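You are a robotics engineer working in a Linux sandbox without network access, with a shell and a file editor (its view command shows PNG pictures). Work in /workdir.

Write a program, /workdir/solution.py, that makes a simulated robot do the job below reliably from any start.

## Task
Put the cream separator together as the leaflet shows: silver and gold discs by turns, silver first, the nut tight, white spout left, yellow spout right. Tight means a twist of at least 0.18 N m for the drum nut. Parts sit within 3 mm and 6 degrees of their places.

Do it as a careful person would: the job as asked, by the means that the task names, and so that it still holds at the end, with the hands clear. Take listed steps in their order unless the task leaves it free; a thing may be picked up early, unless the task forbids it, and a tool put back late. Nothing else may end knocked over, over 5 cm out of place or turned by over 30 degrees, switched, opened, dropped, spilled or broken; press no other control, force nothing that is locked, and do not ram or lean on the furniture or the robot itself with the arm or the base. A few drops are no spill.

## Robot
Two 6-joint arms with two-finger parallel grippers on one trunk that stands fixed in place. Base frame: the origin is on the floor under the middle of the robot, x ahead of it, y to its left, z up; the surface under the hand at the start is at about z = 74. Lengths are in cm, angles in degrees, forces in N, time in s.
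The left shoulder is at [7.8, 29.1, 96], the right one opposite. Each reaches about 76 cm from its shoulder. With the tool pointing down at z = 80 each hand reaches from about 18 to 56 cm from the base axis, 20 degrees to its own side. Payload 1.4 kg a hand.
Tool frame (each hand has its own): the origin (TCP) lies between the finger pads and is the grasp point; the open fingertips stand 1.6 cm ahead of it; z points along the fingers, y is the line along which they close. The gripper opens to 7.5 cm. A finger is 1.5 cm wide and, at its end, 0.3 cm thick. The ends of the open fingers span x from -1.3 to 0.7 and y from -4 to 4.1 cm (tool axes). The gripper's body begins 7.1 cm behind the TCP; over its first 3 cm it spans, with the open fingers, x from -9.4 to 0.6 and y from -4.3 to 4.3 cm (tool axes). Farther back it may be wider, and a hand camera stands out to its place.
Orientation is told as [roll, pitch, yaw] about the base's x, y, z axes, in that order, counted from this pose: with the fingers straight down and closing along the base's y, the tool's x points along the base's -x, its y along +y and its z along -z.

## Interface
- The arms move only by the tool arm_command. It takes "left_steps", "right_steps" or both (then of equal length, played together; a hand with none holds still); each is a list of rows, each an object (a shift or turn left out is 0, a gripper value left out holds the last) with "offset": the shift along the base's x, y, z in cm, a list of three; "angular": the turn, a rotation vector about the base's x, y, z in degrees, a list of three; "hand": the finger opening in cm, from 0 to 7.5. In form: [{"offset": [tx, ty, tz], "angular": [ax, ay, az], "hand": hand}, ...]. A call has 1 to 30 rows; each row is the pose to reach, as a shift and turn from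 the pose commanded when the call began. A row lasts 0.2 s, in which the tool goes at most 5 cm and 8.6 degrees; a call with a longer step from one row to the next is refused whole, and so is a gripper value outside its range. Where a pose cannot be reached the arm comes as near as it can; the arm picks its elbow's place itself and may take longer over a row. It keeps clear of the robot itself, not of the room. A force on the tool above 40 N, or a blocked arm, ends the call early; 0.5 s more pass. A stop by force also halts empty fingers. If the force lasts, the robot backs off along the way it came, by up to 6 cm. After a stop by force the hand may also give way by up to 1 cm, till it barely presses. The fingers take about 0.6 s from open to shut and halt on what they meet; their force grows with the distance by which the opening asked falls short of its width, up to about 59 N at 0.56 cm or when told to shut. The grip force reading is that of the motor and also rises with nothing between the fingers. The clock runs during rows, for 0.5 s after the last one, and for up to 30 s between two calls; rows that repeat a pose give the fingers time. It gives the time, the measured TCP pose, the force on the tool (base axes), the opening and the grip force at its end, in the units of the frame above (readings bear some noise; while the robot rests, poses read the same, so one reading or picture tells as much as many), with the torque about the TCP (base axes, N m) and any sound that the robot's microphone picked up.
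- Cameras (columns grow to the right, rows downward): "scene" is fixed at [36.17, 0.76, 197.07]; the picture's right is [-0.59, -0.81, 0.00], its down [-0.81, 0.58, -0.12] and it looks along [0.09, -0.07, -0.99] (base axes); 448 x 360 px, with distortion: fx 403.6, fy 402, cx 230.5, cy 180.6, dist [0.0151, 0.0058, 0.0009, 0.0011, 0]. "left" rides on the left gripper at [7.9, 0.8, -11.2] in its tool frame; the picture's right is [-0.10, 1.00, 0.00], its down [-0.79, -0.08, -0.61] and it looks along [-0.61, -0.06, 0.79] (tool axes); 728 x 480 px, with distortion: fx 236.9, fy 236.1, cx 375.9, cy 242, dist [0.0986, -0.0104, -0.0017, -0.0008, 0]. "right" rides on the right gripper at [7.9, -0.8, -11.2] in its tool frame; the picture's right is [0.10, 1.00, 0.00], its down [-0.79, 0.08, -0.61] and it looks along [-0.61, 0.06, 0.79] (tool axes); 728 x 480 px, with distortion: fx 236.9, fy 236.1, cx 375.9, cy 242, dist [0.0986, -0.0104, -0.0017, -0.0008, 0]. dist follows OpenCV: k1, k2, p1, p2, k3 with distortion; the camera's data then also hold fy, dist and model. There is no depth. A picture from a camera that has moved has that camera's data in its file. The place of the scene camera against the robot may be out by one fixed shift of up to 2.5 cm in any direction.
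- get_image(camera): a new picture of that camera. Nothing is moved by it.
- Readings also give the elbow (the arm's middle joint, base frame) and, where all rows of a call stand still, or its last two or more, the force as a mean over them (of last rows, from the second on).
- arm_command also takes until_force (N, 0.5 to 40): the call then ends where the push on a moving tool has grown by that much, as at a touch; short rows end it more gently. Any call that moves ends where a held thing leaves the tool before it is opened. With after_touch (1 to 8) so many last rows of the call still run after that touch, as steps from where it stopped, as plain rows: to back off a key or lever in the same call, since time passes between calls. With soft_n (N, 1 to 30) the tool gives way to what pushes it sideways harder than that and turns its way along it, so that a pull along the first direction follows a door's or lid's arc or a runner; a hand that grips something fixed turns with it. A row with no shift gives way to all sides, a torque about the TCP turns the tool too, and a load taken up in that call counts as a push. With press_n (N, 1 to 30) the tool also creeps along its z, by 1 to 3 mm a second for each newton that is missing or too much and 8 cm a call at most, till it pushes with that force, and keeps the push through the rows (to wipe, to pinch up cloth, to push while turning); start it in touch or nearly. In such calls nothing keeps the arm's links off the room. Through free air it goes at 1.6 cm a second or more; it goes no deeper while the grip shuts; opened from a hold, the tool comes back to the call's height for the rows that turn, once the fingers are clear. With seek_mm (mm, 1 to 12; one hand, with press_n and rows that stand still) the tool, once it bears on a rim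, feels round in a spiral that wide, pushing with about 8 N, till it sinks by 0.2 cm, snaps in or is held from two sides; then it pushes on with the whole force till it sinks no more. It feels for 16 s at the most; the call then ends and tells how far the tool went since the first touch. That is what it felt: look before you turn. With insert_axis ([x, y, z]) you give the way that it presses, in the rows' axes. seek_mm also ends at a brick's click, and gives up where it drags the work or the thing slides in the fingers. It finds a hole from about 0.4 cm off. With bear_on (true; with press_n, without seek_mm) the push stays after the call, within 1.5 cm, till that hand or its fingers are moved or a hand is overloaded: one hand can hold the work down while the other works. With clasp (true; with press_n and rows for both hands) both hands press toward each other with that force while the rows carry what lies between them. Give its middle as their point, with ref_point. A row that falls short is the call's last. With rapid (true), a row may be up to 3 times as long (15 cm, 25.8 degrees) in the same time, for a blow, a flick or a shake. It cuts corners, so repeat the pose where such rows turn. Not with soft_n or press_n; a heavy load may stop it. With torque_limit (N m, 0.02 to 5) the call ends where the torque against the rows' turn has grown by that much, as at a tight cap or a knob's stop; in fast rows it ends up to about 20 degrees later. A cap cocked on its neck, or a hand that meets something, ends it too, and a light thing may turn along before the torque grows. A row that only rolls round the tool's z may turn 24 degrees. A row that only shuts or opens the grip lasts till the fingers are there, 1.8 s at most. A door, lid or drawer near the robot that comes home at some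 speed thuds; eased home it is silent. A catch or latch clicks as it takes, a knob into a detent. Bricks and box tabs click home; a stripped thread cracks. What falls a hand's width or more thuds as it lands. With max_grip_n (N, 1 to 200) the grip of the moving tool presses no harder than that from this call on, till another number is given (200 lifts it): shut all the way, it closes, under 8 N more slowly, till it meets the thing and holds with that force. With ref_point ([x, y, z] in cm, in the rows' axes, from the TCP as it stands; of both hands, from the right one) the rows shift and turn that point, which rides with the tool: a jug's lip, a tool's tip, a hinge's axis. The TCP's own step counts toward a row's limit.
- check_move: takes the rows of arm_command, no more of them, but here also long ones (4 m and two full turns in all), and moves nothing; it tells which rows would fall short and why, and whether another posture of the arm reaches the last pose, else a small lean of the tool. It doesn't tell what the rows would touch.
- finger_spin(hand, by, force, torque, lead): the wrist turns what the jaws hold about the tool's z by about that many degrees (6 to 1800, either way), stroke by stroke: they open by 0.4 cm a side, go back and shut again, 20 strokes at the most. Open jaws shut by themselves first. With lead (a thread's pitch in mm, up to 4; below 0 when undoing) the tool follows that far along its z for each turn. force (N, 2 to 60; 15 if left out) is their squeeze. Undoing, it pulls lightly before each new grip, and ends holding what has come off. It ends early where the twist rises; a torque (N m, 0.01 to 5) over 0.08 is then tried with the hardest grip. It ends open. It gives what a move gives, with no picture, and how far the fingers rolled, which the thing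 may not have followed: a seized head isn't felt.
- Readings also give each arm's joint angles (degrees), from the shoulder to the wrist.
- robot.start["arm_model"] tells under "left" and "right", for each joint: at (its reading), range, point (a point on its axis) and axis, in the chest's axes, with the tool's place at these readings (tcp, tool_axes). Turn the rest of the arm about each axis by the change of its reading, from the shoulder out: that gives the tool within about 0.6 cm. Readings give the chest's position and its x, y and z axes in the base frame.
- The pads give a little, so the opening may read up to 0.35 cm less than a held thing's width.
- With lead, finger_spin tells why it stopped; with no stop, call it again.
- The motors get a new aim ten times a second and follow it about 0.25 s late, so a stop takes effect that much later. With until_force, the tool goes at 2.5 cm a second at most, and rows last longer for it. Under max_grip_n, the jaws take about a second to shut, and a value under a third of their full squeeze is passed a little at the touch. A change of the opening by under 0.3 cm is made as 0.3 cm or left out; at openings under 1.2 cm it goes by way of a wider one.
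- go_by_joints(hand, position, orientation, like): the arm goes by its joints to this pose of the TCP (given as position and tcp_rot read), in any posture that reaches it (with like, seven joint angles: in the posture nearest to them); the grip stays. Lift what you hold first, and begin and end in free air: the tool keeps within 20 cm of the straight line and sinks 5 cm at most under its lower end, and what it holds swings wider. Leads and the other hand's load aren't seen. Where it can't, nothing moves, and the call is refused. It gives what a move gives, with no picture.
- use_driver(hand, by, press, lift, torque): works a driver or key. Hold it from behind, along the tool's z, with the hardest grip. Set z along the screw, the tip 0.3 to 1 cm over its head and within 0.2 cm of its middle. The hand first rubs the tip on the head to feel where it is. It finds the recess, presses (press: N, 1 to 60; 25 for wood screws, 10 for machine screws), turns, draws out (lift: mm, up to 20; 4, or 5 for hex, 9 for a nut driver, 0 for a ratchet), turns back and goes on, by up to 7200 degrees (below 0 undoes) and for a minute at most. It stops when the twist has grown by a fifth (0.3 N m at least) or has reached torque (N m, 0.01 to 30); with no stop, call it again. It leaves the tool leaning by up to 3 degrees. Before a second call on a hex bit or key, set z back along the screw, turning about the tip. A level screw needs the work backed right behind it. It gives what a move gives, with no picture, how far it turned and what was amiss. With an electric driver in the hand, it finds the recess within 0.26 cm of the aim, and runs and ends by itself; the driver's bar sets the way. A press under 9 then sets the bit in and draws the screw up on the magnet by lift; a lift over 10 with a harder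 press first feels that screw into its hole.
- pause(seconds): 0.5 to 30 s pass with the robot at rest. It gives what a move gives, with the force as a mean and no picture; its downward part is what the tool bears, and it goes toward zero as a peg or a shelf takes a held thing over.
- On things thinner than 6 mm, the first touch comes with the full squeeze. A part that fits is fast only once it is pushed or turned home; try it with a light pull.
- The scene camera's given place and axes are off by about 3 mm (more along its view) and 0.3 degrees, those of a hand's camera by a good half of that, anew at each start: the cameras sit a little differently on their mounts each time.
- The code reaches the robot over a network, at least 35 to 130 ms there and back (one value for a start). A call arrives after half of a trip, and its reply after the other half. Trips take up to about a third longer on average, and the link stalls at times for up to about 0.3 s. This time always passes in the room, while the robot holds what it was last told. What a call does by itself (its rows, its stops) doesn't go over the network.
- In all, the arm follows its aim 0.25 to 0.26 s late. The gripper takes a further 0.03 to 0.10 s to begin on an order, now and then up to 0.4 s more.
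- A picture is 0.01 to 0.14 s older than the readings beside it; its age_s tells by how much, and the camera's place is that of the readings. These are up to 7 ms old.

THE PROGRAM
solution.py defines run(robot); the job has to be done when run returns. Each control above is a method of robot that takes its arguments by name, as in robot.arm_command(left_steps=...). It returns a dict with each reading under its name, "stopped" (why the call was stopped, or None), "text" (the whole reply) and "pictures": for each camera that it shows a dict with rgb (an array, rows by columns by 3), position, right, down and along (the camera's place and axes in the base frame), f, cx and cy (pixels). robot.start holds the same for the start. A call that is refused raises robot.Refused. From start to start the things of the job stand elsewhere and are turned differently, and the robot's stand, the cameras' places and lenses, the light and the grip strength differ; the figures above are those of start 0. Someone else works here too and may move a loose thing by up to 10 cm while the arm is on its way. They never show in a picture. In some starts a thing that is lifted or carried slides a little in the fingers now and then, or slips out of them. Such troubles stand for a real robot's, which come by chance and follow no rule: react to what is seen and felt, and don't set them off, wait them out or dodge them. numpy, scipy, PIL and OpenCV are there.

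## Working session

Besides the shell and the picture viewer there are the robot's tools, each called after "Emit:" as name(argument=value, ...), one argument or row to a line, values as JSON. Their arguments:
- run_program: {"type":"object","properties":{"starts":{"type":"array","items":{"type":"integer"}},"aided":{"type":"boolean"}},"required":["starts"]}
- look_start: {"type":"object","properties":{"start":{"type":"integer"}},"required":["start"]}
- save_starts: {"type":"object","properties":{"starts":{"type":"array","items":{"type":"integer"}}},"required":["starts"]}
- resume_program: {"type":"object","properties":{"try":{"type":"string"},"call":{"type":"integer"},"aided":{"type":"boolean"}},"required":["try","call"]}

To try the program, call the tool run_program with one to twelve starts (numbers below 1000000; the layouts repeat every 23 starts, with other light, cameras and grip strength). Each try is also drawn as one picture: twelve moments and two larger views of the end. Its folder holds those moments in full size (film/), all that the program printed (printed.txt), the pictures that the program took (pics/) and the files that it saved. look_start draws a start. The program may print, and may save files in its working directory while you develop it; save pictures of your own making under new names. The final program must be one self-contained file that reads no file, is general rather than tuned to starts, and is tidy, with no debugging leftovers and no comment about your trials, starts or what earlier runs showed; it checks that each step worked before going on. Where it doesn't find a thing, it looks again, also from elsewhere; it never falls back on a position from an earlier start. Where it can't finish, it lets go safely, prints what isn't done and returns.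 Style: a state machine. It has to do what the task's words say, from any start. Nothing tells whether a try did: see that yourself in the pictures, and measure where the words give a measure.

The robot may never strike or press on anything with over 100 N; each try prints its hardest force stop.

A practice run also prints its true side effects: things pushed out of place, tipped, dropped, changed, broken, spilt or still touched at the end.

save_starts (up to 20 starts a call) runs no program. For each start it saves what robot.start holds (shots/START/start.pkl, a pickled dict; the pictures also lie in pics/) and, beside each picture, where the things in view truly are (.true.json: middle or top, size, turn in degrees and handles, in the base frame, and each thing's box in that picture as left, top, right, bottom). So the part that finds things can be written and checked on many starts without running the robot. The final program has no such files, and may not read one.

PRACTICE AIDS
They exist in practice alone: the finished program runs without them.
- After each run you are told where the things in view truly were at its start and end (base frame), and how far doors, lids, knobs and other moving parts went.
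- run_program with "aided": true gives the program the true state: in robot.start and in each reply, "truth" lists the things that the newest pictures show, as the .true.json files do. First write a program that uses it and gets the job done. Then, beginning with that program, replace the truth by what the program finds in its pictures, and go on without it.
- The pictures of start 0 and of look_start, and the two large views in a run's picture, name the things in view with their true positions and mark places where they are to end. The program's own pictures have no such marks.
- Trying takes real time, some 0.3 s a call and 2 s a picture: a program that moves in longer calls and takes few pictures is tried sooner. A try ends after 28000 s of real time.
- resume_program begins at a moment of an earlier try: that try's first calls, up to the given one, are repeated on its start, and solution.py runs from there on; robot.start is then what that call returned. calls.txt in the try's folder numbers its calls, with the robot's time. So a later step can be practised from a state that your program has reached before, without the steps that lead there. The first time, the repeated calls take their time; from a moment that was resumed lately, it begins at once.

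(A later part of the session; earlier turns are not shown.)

View /workdir/tmp/a.png

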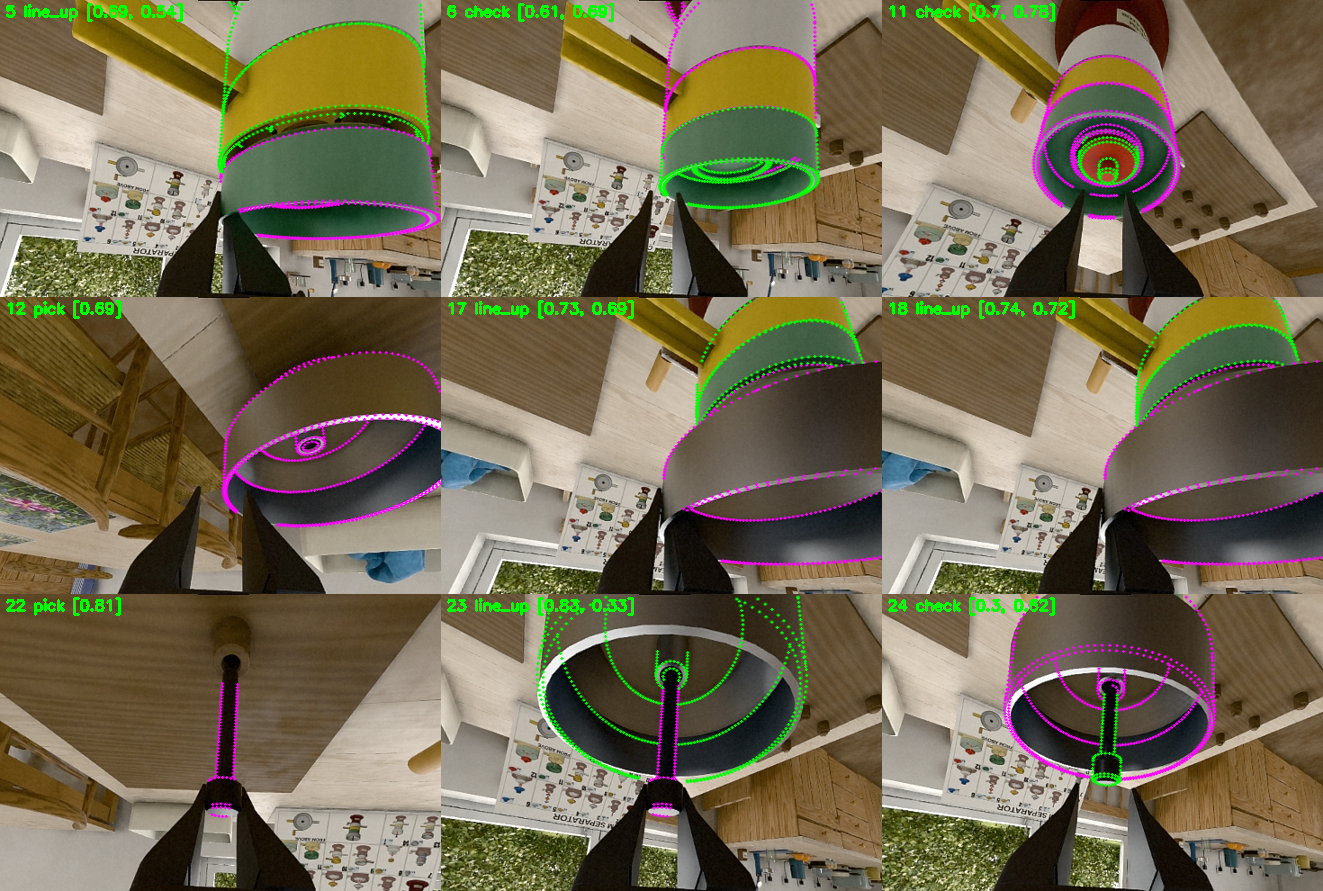

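```bash
cd /workdir; ls; wc -l src/*.py dev/*; cat dev/mk.sh; cat src/00_head.py src/10_vision.py
```

```text
__pycache__
dev
old
pics
runs
shots
solution.py
src
start0
tmp
   109 src/00_head.py
   359 src/10_vision.py
   105 src/20_parts.py
   238 src/30_arm.py
   201 src/40_survey.py
   207 src/50_plan.py
   327 src/60_job.py
   133 dev/ba.py
    32 dev/bot2.py
    21 dev/crop.py
    12 dev/e1.py
    20 dev/e2.py
    18 dev/e3.py
    17 dev/e4.py
    23 dev/e5.py
    37 dev/explib.py
    33 dev/kin.py
     2 dev/last.sh
   100 dev/lib.py
     3 dev/mk.sh
    16 dev/mont.py
    16 dev/pic.py
    66 dev/rec.py
    14 dev/s1.py
  2109 total
#!/bin/bash
# mk.sh 'python lines'
cat /workdir/src/*.py /workdir/dev/rec.py > /workdir/solution.py; echo "$1" >> /workdir/solution.py; python3 -m py_compile /workdir/solution.py
"""Assembles the cream separator: a state machine over look, pick, place and check steps."""
import copy
import itertools
from collections import namedtuple
from functools import cached_property

import cv2
import numpy as np
from scipy.ndimage import map_coordinates
from scipy.spatial.transform import Rotation

UP = np.array([0.0, 0.0, 1.0])
TOOL_DOWN = np.diag([-1.0, 1.0, -1.0])


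class Trouble(Exception):
    """A step did not go as planned."""


# ---------------------------------------------------------------- geometry

def unit(v):
    return v / np.linalg.norm(v, axis=-1, keepdims=True)


def cross(a, b):
    return np.array([a[1] * b[2] - a[2] * b[1], a[2] * b[0] - a[0] * b[2], a[0] * b[1] - a[1] * b[0]])


def turn(w):
    """Rotation matrix of a rotation vector (radians)."""
    return cv2.Rodrigues(np.asarray(w, float))[0]


def turn_vector(R):
    return Rotation.from_matrix(R).as_rotvec()


def squared_up(axes):
    """The rotation matrix whose columns come nearest to three axes."""
    u, _, v = np.linalg.svd(np.array(axes, float).T)
    return u @ v


def spin(degrees):
    return turn(UP * np.radians(degrees))


def turn_onto(a, b):
    """The shortest rotation that takes direction a to direction b."""
    w = cross(a, b)
    s = np.linalg.norm(w)
    return np.eye(3) if s < 1e-9 else turn(w / s * np.arctan2(s, a @ b))


def heading(v):
    return np.degrees(np.arctan2(v[1], v[0]))


def level(degrees):
    return np.array([np.cos(np.radians(degrees)), np.sin(np.radians(degrees)), 0.0])


def wrap(degrees, period=360.0):
    return (degrees + period / 2) % period - period / 2


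def angle_between(a, b):
    return np.degrees(np.arctan2(np.linalg.norm(cross(a, b)), a @ b))


def tool_axes(azimuth, tilt, roll=0.0):
    """The tool leaning from straight down toward an azimuth, then rolled about the fingers."""
    return Rotation.from_euler("zyz", [roll, -tilt, azimuth], degrees=True).as_matrix() @ TOOL_DOWN


class Pose:
    """A rigid placement: position p and rotation R."""

    def __init__(self, p=(0, 0, 0), R=None):
        self.p = np.array(p, float)
        self.R = np.eye(3) if R is None else np.array(R, float)

    def __mul__(self, other):
        return Pose(self.p + self.R @ other.p, self.R @ other.R)

    def __call__(self, points):
        return np.asarray(points, float) @ self.R.T + self.p

    def inverse(self):
        return Pose(-self.R.T @ self.p, self.R.T)

    def shifted(self, d):
        return Pose(self.p + np.asarray(d, float), self.R)

    def turned(self, R, about):
        return Pose(about + R @ (self.p - about), R @ self.R)

    def toward(self, other, share):
        w = turn_vector(other.R @ self.R.T)
        return Pose(self.p + share * (other.p - self.p), turn(share * w) @ self.R)

    @property
    def axis(self):
        return self.R[:, 2]

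    @property
    def yaw(self):
        return heading(self.R[:, 0])


# ---------------------------------------------------------------- pictures and edge fitting

# Outline of the left hand in its own picture, shut and wide open; the right hand is its mirror image.
FINGER_OUTLINES = np.array([
    [[[375, 209], [380, 225], [385, 330], [313, 330], [317, 300], [365, 238]],
     [[314, 214], [320, 228], [319, 360], [207, 328], [215, 313], [288, 243]]],
    [[[378, 209], [372, 222], [372, 330], [445, 330], [432, 287], [388, 237]],
     [[441, 203], [438, 215], [449, 330], [577, 330], [540, 292], [470, 238]]]], float)
PALM_OUTLINE = np.array([[205, 318], [585, 305], [585, 480], [205, 480]], float)


class View:
    """One picture with its lens and the pose of its camera (x right, y down, z along)."""

    def __init__(self, picture, hand=None, opening=None):
        self.rgb = np.ascontiguousarray(picture["rgb"])
        self.focal = np.array([picture["f"], picture.get("fy", picture["f"])], float)
        self.centre = np.array([picture["cx"], picture["cy"]], float)
        self.dist = np.array(picture.get("dist", np.zeros(5)), float)
        self.pose = Pose(picture["position"], squared_up([picture["right"], picture["down"], picture["along"]]))
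        self.size = np.array(self.rgb.shape[1::-1])
        self.white = max(float(np.percentile(self.rgb[::4, ::4, 1], 90)), 100.0)
        r, g, b = cv2.split(cv2.GaussianBlur(self.rgb.astype(np.float32), (0, 0), 0.5) / self.white)
        self.tone = cv2.merge([(r + g + b) / 3, 0.9 * (r - g), 0.7 * ((r + g) / 2 - b)])
        self.free = np.ones(self.rgb.shape[:2], np.uint8)
        if hand:
            for outline in [f[0] + opening / 7.5 * (f[1] - f[0]) for f in FINGER_OUTLINES] + [PALM_OUTLINE]:
                outline = outline if hand == "left" else outline * [-1, 1] + [2 * self.centre[0], 0]
                cv2.fillPoly(self.free, [np.round(outline).astype(np.int32)], 0)
            self.free = cv2.erode(self.free, np.ones((9, 9), np.uint8))
        self.free[:3], self.free[-3:], self.free[:, :3], self.free[:, -3:] = 0, 0, 0, 0
        self.likenesses = {}

    @cached_property
    def hues(self):
        """Logarithms of red to green, of blue to green and of the brightness."""
        r, g, b = cv2.split(cv2.GaussianBlur(self.rgb.astype(np.float32), (0, 0), 1.0) + 4)
        return np.log(r / g), np.log(b / g), np.log((r + g + b) / 3 / self.white)

    @cached_property
    def grain(self):
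        """At each pixel, the doubled direction of the edge there; its length tells how clear the edge is."""
        gx, gy = (cv2.Sobel(self.tone, cv2.CV_32F, *d, scale=1.5 / 8) for d in ((1, 0), (0, 1)))
        xx, xy, yy = (gx * gx).sum(2), (gx * gy).sum(2), (gy * gy).sum(2)
        energy = xx + yy + (0.07 * (self.tone[..., 0] + 0.2)) ** 2
        return cv2.GaussianBlur(np.dstack([xx - yy, 2 * xy]) / energy[..., None], (0, 0), 0.8)

    def likeness(self, colour):
        """How well each pixel keeps within a colour's three ranges of hues, from 0 to 1."""
        if colour not in self.likenesses:
            out = 1.0
            for hue, (low, high), soft in zip(self.hues, colour, (0.08, 0.12, 0.3)):
                out = out * np.clip(0.5 + np.minimum(hue - low, high - hue) / (2 * soft), 0, 1)
            self.likenesses[colour] = out.astype(np.float32)
        return self.likenesses[colour]

    def project(self, points):
        """Pixels of points in the base frame; what lies outside the lens's field gets a far pixel."""
        c = (points - self.pose.p) @ self.pose.R
        depth = np.maximum(c[..., 2], 1e-3)
        x, y = c[..., 0] / depth, c[..., 1] / depth
        r2 = np.minimum(x * x + y * y, 4.0)
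        k1, k2, p1, p2, k3 = self.dist
        k = 1 + r2 * (k1 + r2 * (k2 + r2 * k3))
        uv = np.stack([x * k + 2 * p1 * x * y + p2 * (r2 + 2 * x * x),
                       y * k + 2 * p2 * x * y + p1 * (r2 + 2 * y * y)], -1)
        return np.where(r2[..., None] < 4.0, uv * self.focal + self.centre, -1e3)

    def sees(self, pixels):
        i = np.clip(np.round(pixels).astype(int), 0, self.size - 1)
        return self.free[i[..., 1], i[..., 0]] > 0

    def pixel_size(self, point):
        """About how many centimetres a pixel spans at that point."""
        return max((point - self.pose.p) @ self.pose.axis, 4.0) / self.focal[0]

    @staticmethod
    def lookup(image, pixels):
        """Bilinear values of an image at an array of pixels of any shape."""
        flat = pixels.reshape(-1, 2)
        padded = np.zeros((len(flat) // 512 * 512 + 512, 2), np.float32)
        padded[:len(flat)] = flat
        out = cv2.remap(image, padded.reshape(-1, 512, 2), None, cv2.INTER_LINEAR, borderMode=cv2.BORDER_REPLICATE)
        return out.reshape(len(padded), -1)[:len(flat)].reshape(pixels.shape[:-1] + image.shape[2:])

    def share(self, colour, points):
        """The mean likeness to a colour over the last axis of some points, and the part of them in sight."""
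        pixels = self.project(points)
        seen = self.sees(pixels)
        return (self.lookup(self.likeness(colour), pixels) * seen).sum(-1) / (seen.sum(-1) + 1e-6), seen.mean(-1)

    def edge_peaks(self, pixels, normals, reach):
        """For each point: the offsets of the edges along its normal, and how telling each is (0 to 1)."""
        s = np.arange(-reach - 1.5, reach + 1.6, 0.5)
        line = pixels[:, None] + s[:, None] * normals[:, None]
        side = 1.2 * normals[:, None, ::-1] * [1, -1]
        tone = sum(self.lookup(self.tone, line + k * side) for k in (-1, 0, 1)) / 3
        step = np.linalg.norm(tone[:, 3:] - tone[:, :-3], axis=2)
        clear = self.sees(line)
        a, b, c = step[:, :-2], step[:, 1:-1], step[:, 2:]
        peak = (b > a) & (b >= c) & clear[:, 4:-1] & clear[:, 1:-4]
        offsets = (s[4:-1] + s[1:-4]) / 2 + 0.25 * (a - c) / np.minimum(a - 2 * b + c, -1e-6) * peak
        faint = 0.06 * ((tone[:, 4:-1, 0] + tone[:, 1:-4, 0]) / 2 + 0.2)
        return offsets, peak * b * b / (b * b + faint * faint)

    def edge_score(self, points, tangents, weights):
        """How well edges through the points, along the tangents, fit the picture; sums over the last axis."""
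        pixels = self.project(points)
        t = self.project(points + 0.02 * tangents) - pixels
        t /= np.linalg.norm(t, axis=-1, keepdims=True) + 1e-9
        facing = np.stack([t[..., 1] ** 2 - t[..., 0] ** 2, -2 * t[..., 0] * t[..., 1]], -1)
        weights = weights * self.sees(pixels)
        return (weights * (self.lookup(self.grain, pixels) * facing).sum(-1)).sum(-1), weights.sum(-1)


class Shape:
    """A body of revolution, by a closed profile of (radius, height, weight of the edge at that corner).

    Lines (start, end, weight) and rods (start, end, radius, weight) are what tells its turn about its axis."""

    def __init__(self, profile, colour=None, lines=(), rods=(), period=360.0):
        self.profile = np.array(profile, float)
        self.colour, self.period = colour, period
        self.lines = [(np.array(a, float), np.array(b, float), w) for a, b, w in lines]
        self.rods = [(np.array(a, float), np.array(b, float), r, w) for a, b, r, w in rods]
        self.radius, self.height = self.profile[:, :2].max(0)
        self.middle = UP * self.height / 2
        self.extent = max([np.hypot(self.radius, self.height / 2)] + [np.linalg.norm(b - self.middle) + r for _, b, r, _ in self.rods])

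    def skin(self, count):
        """Points spread evenly over the surface."""
        corners = self.profile[:, :2]
        areas = np.linalg.norm(np.diff(corners, axis=0), axis=1) * (corners[1:, 0] + corners[:-1, 0])
        edges = np.r_[0, np.cumsum(areas)] / areas.sum()
        r, z = (np.interp((np.arange(count) + 0.5) / count, edges, c) for c in corners.T)
        a = 2.39996 * np.arange(count)
        return np.c_[r * np.cos(a), r * np.sin(a), z]

    @cached_property
    def balls(self):
        """Centres and radii of small balls that stand for the body when it is carried."""
        out = [np.c_[self.skin(160), np.zeros(160)]]
        out += [np.c_[np.linspace(a, b, 6), np.full(6, r)] for a, b, r, _ in self.rods]
        return np.vstack(out)

    @cached_property
    def distance_map(self):
        solid = np.zeros((int(20 * (self.height + 4)), int(20 * (self.radius + 2))), np.uint8)
        cv2.fillPoly(solid, [np.round(20 * (self.profile[:, :2] + [0, 2])).astype(np.int32)], 1)
        return (cv2.distanceTransform(1 - solid, cv2.DIST_L2, 5) - cv2.distanceTransform(solid, cv2.DIST_L2, 5)) / 20

    def distance(self, points):
        """Signed distance of points in the body's frame from its surface."""
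        place = np.stack([np.hypot(points[..., 0], points[..., 1]), points[..., 2] + 2], -1)
        inside = np.clip(place, 0, [self.radius + 1.9, self.height + 3.9])
        out = View.lookup(self.distance_map, 20 * inside) + 0.8 * np.linalg.norm(place - inside, axis=-1)
        for a, b, r, _ in self.rods:
            u = np.clip((points - a) @ (b - a) / ((b - a) @ (b - a)), 0, 1)
            out = np.minimum(out, np.linalg.norm(points - a - u[..., None] * (b - a), axis=-1) - r)
        return out

    def hides(self, eye, points):
        """Which points lie behind the body as seen from the eye (all in the body's frame)."""
        (r0, z0), (r1, z1) = self.profile[:, :2].T, np.roll(self.profile[:, :2], -1, 0).T
        z1 = np.where(abs(z1 - z0) < 1e-3, z0 + 1e-3, z1)
        d = unit(eye - points)
        slope = (r1 - r0) / (z1 - z0)
        r = r0 + slope * (points[:, 2:] - z0)
        dr = slope * d[:, 2:]
        a = (d[:, :2] ** 2).sum(1)[:, None] - dr * dr
        b = (d[:, :2] * points[:, :2]).sum(1)[:, None] - r * dr
        c = (points[:, :2] ** 2).sum(1)[:, None] - r * r
        det = b * b - a * c
        root = np.sqrt(np.maximum(det, 0))
        far = np.linalg.norm(eye - points, axis=1)[:, None]
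        hidden = np.zeros(len(points), bool)
        for sign in (-1, 1):
            t = (-b + sign * root) / np.where(abs(a) < 1e-9, 1e-9, a)
            u = (points[:, 2:] + t * d[:, 2:] - z0) / (z1 - z0)
            hidden |= ((det > 0) & (t > 0.08) & (t < far) & (u >= 0) & (u <= 1)).any(1)
        return hidden

    @staticmethod
    def stroke(a, b, weight, spacing, place=-1.0):
        n = int(np.clip(np.linalg.norm(b - a) / spacing, 2, 40))
        u = (np.arange(n)[:, None] + 0.5) / n
        return np.c_[a + u * (b - a), np.tile(np.r_[unit(b - a), weight], (n, 1)), place + u]

    def round_edges(self, eye, spacing):
        found = []
        far, bearing = np.hypot(eye[0], eye[1]), np.arctan2(eye[1], eye[0])
        for i, (r, z, weight) in enumerate(self.profile):
            if weight > 0:
                n = int(np.clip(2 * np.pi * r / spacing, 12, 140))
                a = bearing + (np.arange(n) + 0.5) * 2 * np.pi / n
                c, s, one = np.cos(a), np.sin(a), np.ones(n)
                found.append(np.c_[r * c, r * s, z * one, -s, c, 0 * one, weight * one, i * one])
            r1, z1 = self.profile[(i + 1) % len(self.profile), :2]
            grazing = (r - (r1 - r) / (z1 - z) * (z - eye[2])) / (far + 1e-6) if z1 - z > 0.35 else 1.0
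            if abs(grazing) < 0.97:
                for a in np.degrees(bearing + np.array([-1, 1]) * np.arccos(grazing)):
                    found.append(self.stroke(r * level(a) + z * UP, r1 * level(a) + z1 * UP, 1.0, spacing, i))
        return found

    def straight_edges(self, eye, spacing):
        found = [self.stroke(a, b, weight, spacing) for a, b, weight in self.lines]
        for a, b, r, weight in self.rods:
            side = r * unit(np.cross(b - a, eye - a))
            found += [self.stroke(a + k * side, b + k * side, weight, spacing) for k in (-1, 1) if weight]
        return found

    def outline(self, eye, spacing, round_edges=True, straight_edges=False):
        """Points, tangents, weights and profile places of the edges that show from the eye."""
        found = np.vstack([np.zeros((0, 8))] + (self.round_edges(eye, spacing) if round_edges else [])
                          + (self.straight_edges(eye, spacing) if straight_edges else []))
        found = found[~self.hides(eye, found[:, :3] + 0.01 * unit(found[:, :3] * [1, 1, 0] + 1e-9))]
        return found[:, :3], found[:, 3:6], found[:, 6], found[:, 7]


class Trace:
    """A body's expected edges in one view, and the picture's edges near them."""

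    def __init__(self, view, shape, pose, reach, hiders=(), turned=False):
        spacing = 4.0 * view.pixel_size(pose(shape.middle))
        local, tangents, weights, places = shape.outline(pose.inverse()(view.pose.p), spacing, True, turned)
        points = pose(local)
        pixels = view.project(points)
        along = view.project(pose(local + 0.02 * tangents)) - pixels
        keep = view.sees(pixels) & (np.linalg.norm(along, axis=1) > 0.016 / spacing)
        for other, other_pose in hiders:
            back = other_pose.inverse()
            keep[keep] = ~other.hides(back(view.pose.p), back(points[keep]))
        self.shown = weights[keep].sum() / (weights.sum() + 1e-9)
        self.points, self.pixels, self.weights, self.places = points[keep], pixels[keep], weights[keep], places[keep]
        normals = unit(along[keep])[:, ::-1] * [1, -1]
        moved = view.project(self.points[:, None] + 0.01 * np.eye(3)) - self.pixels[:, None]
        self.slope = np.einsum("nij,nj->ni", moved, normals) / 0.01
        self.offsets, self.telling = view.edge_peaks(self.pixels, normals, reach)

    def jacobian(self, about):
        """Pixels along each normal per shift of the body and per turn of it about a point."""
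        return np.c_[self.slope, np.cross(self.points - about, self.slope)]

    def pull(self, shift, blur):
        """Where the nearby edges draw each point, and how firmly."""
        w = self.telling * np.exp(-0.5 * ((self.offsets - shift[:, None]) / blur) ** 2)
        total = w.sum(1)
        return (w * self.offsets).sum(1) / (total + 1e-9), self.weights * total / (total + 0.25)

    def hits(self):
        """The weight of the expected edges that the picture shows."""
        return float(self.weights @ (self.telling * np.exp(-0.5 * (self.offsets / 0.8) ** 2)).max(1, initial=0))


def spread(across, up, lean, turn_=0.1):
    """Covariance of a pose from how far it may be off: level and upright (cm), lean and turn (degrees)."""
    return np.diag(np.r_[across, across, up, np.radians([lean, lean, turn_])] ** 2)


class Fit:
    """A rigid group of bodies [(shape, pose in the group)], moved from a guess onto a picture's edges."""

    def __init__(self, view, group, guess, doubt, hiders=(), turned=False, blurs=(2.0, 1.3, 0.9, 0.8), expected=None):
        self.view, self.group, self.hiders, self.turned, self.pose = view, group, list(hiders), turned, guess
        expected = expected or guess
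        prior = np.linalg.inv(doubt)
        for blur in blurs:
            traces = self.trace(2.5 * blur + 0.5)
            slopes = [t.jacobian(self.pose.p) for t in traces]
            off = np.r_[self.pose.p - expected.p, turn_vector(self.pose.R @ expected.R.T)]
            trust = 1 / blur ** 2 / (1 + sum(t.weights.sum() for t in traces) / 150)
            step = np.zeros(6)
            for _ in range(4):
                self.information, pull = np.zeros((6, 6)), -prior @ off
                for t, J in zip(traces, slopes):
                    aim, w = t.pull(J @ step, blur)
                    self.information += trust * J.T @ (J * w[:, None])
                    pull += trust * J.T @ (w * aim)
                step = np.linalg.solve(self.information + prior, pull)
            self.pose = Pose(self.pose.p + step[:3], turn(step[3:]) @ self.pose.R)
        self.doubt = np.linalg.inv(self.information + prior)
        self.traces = self.trace(2.0)
        self.weight = sum(t.weights.sum() for t in self.traces)
        self.match = sum(t.hits() for t in self.traces) / (self.weight + 5.0)
        self.shown = self.traces[0].shown

    def trace(self, reach):
        bodies = [(shape, self.pose * place) for shape, place in self.group]
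        return [Trace(self.view, *body, reach, self.hiders + [b for b in bodies if b is not body], self.turned)
                for body in bodies]


def align(view, shape, pose, reach, depth, hiders=()):
    """The pose shifted across the line of sight and along it to where the edges fit best, and that score."""
    sight = unit(pose(shape.middle) - view.pose.p)
    size = view.pixel_size(pose(shape.middle))
    across = unit(np.cross(sight, view.pose.R[:, 1]))
    s = np.arange(-np.ceil(reach / size / 1.3), np.ceil(reach / size / 1.3) + 1) * size * 1.3
    shifts = (s[:, None, None] * across + s[None, :, None] * np.cross(sight, across)).reshape(-1, 3)
    shifts = shifts[np.linalg.norm(shifts, axis=1) < reach + size]
    stride = 1.5 * size * np.linalg.norm(pose.p - view.pose.p) / max(shape.radius, shape.height / 2)
    spacing = max(5 * size, 0.12 * shape.radius)
    local, tangents, weights, _ = shape.outline(pose.inverse()(view.pose.p), spacing)
    points, keep = pose(local), np.ones(len(local), bool)
    for other, other_pose in hiders:
        keep &= ~other.hides(other_pose.inverse()(view.pose.p), other_pose.inverse()(points))
    points, tangents, weights = points[keep], tangents[keep] @ pose.R.T, weights[keep]
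    t = view.project(points + 0.02 * tangents) - view.project(points)
    t /= np.linalg.norm(t, axis=1, keepdims=True) + 1e-9
    facing = np.c_[t[:, 1] ** 2 - t[:, 0] ** 2, -2 * t[:, 0] * t[:, 1]]
    best = (-1.0, np.zeros(3))
    for along in stride * np.arange(-np.round(depth / stride), np.round(depth / stride) + 1):
        moves = shifts + along * sight
        pixels = view.project(points + moves[:, None])
        w = weights * view.sees(pixels)
        score = (w * (view.lookup(view.grain, pixels) * facing).sum(2)).sum(1) / (w.sum(1) + 0.2 * weights.sum() + 1)
        best = max(best, (score.max(), moves[score.argmax()]), key=lambda b: b[0])
    return pose.shifted(best[1]), best[0]


def turn_scores(view, shape, pose, turns, hiders=()):
    """Evidence in one picture for each of some turns (degrees) of a body about its own axis."""
    scores = []
    for angle in turns:
        turned = pose * Pose(R=spin(angle))
        local, tangents, weights, _ = shape.outline(turned.inverse()(view.pose.p), 0.3, False, True)
        points = turned(local)
        for other, other_pose in hiders:
            weights = weights * ~other.hides(other_pose.inverse()(view.pose.p), other_pose.inverse()(points))
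        total, weight = view.edge_score(points, tangents @ turned.R.T, weights)
        scores.append(total - 0.15 * weight)
    return np.array(scores)


def colour_peaks(view, shape, rest, area, count):
    """The places in an area (x and y limits) where a body resting as given would best cover its colour."""
    step = float(np.clip(0.2 * shape.radius, 0.4, 0.9))
    x, y = np.meshgrid(np.arange(*area[0], step), np.arange(*area[1], step))
    places = np.stack([x, y, 0 * x], -1)
    middles = places + rest(shape.middle)
    near = view.sees(view.project(middles)) & (np.linalg.norm(middles - view.pose.p, axis=2) < 32 + 4 * shape.radius)
    score = np.zeros(x.shape, np.float32)
    score[near], seen = view.share(shape.colour, places[near][:, None] + rest(0.9 * (shape.skin(36) - shape.middle) + shape.middle))
    near[near] = (score[near] > 0.3) & (seen > 0.55)
    score[~near] = 0
    skin = rest(shape.skin(36)) - rest(shape.middle)
    sight = unit(middles[near] - view.pose.p)[:, None]
    flat = skin - (skin * sight).sum(2, keepdims=True) * sight
    across = unit(np.cross(sight, UP))
    a = np.radians(np.arange(0, 360, 30))[:, None]
    ways = np.cos(a) * across + np.sin(a) * np.cross(sight, across)
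    halo = ways * (np.einsum("nkj,nmj->nkm", ways, flat).max(2, keepdims=True) * 1.1 + 0.6)
    score[near] -= 0.6 * view.share(shape.colour, middles[near][:, None] + halo)[0]
    window = np.ones((2 * int(0.8 * shape.radius / step) + 1,) * 2, np.uint8)
    score += 1e-5 * np.random.default_rng(0).random(score.shape).astype(np.float32)
    peaks = np.argwhere((score == cv2.dilate(score, window)) & (score > 0.2))
    return [rest.shifted(places[i, j]) for i, j in sorted(peaks, key=lambda p: -score[p[0], p[1]])[:count]]
```

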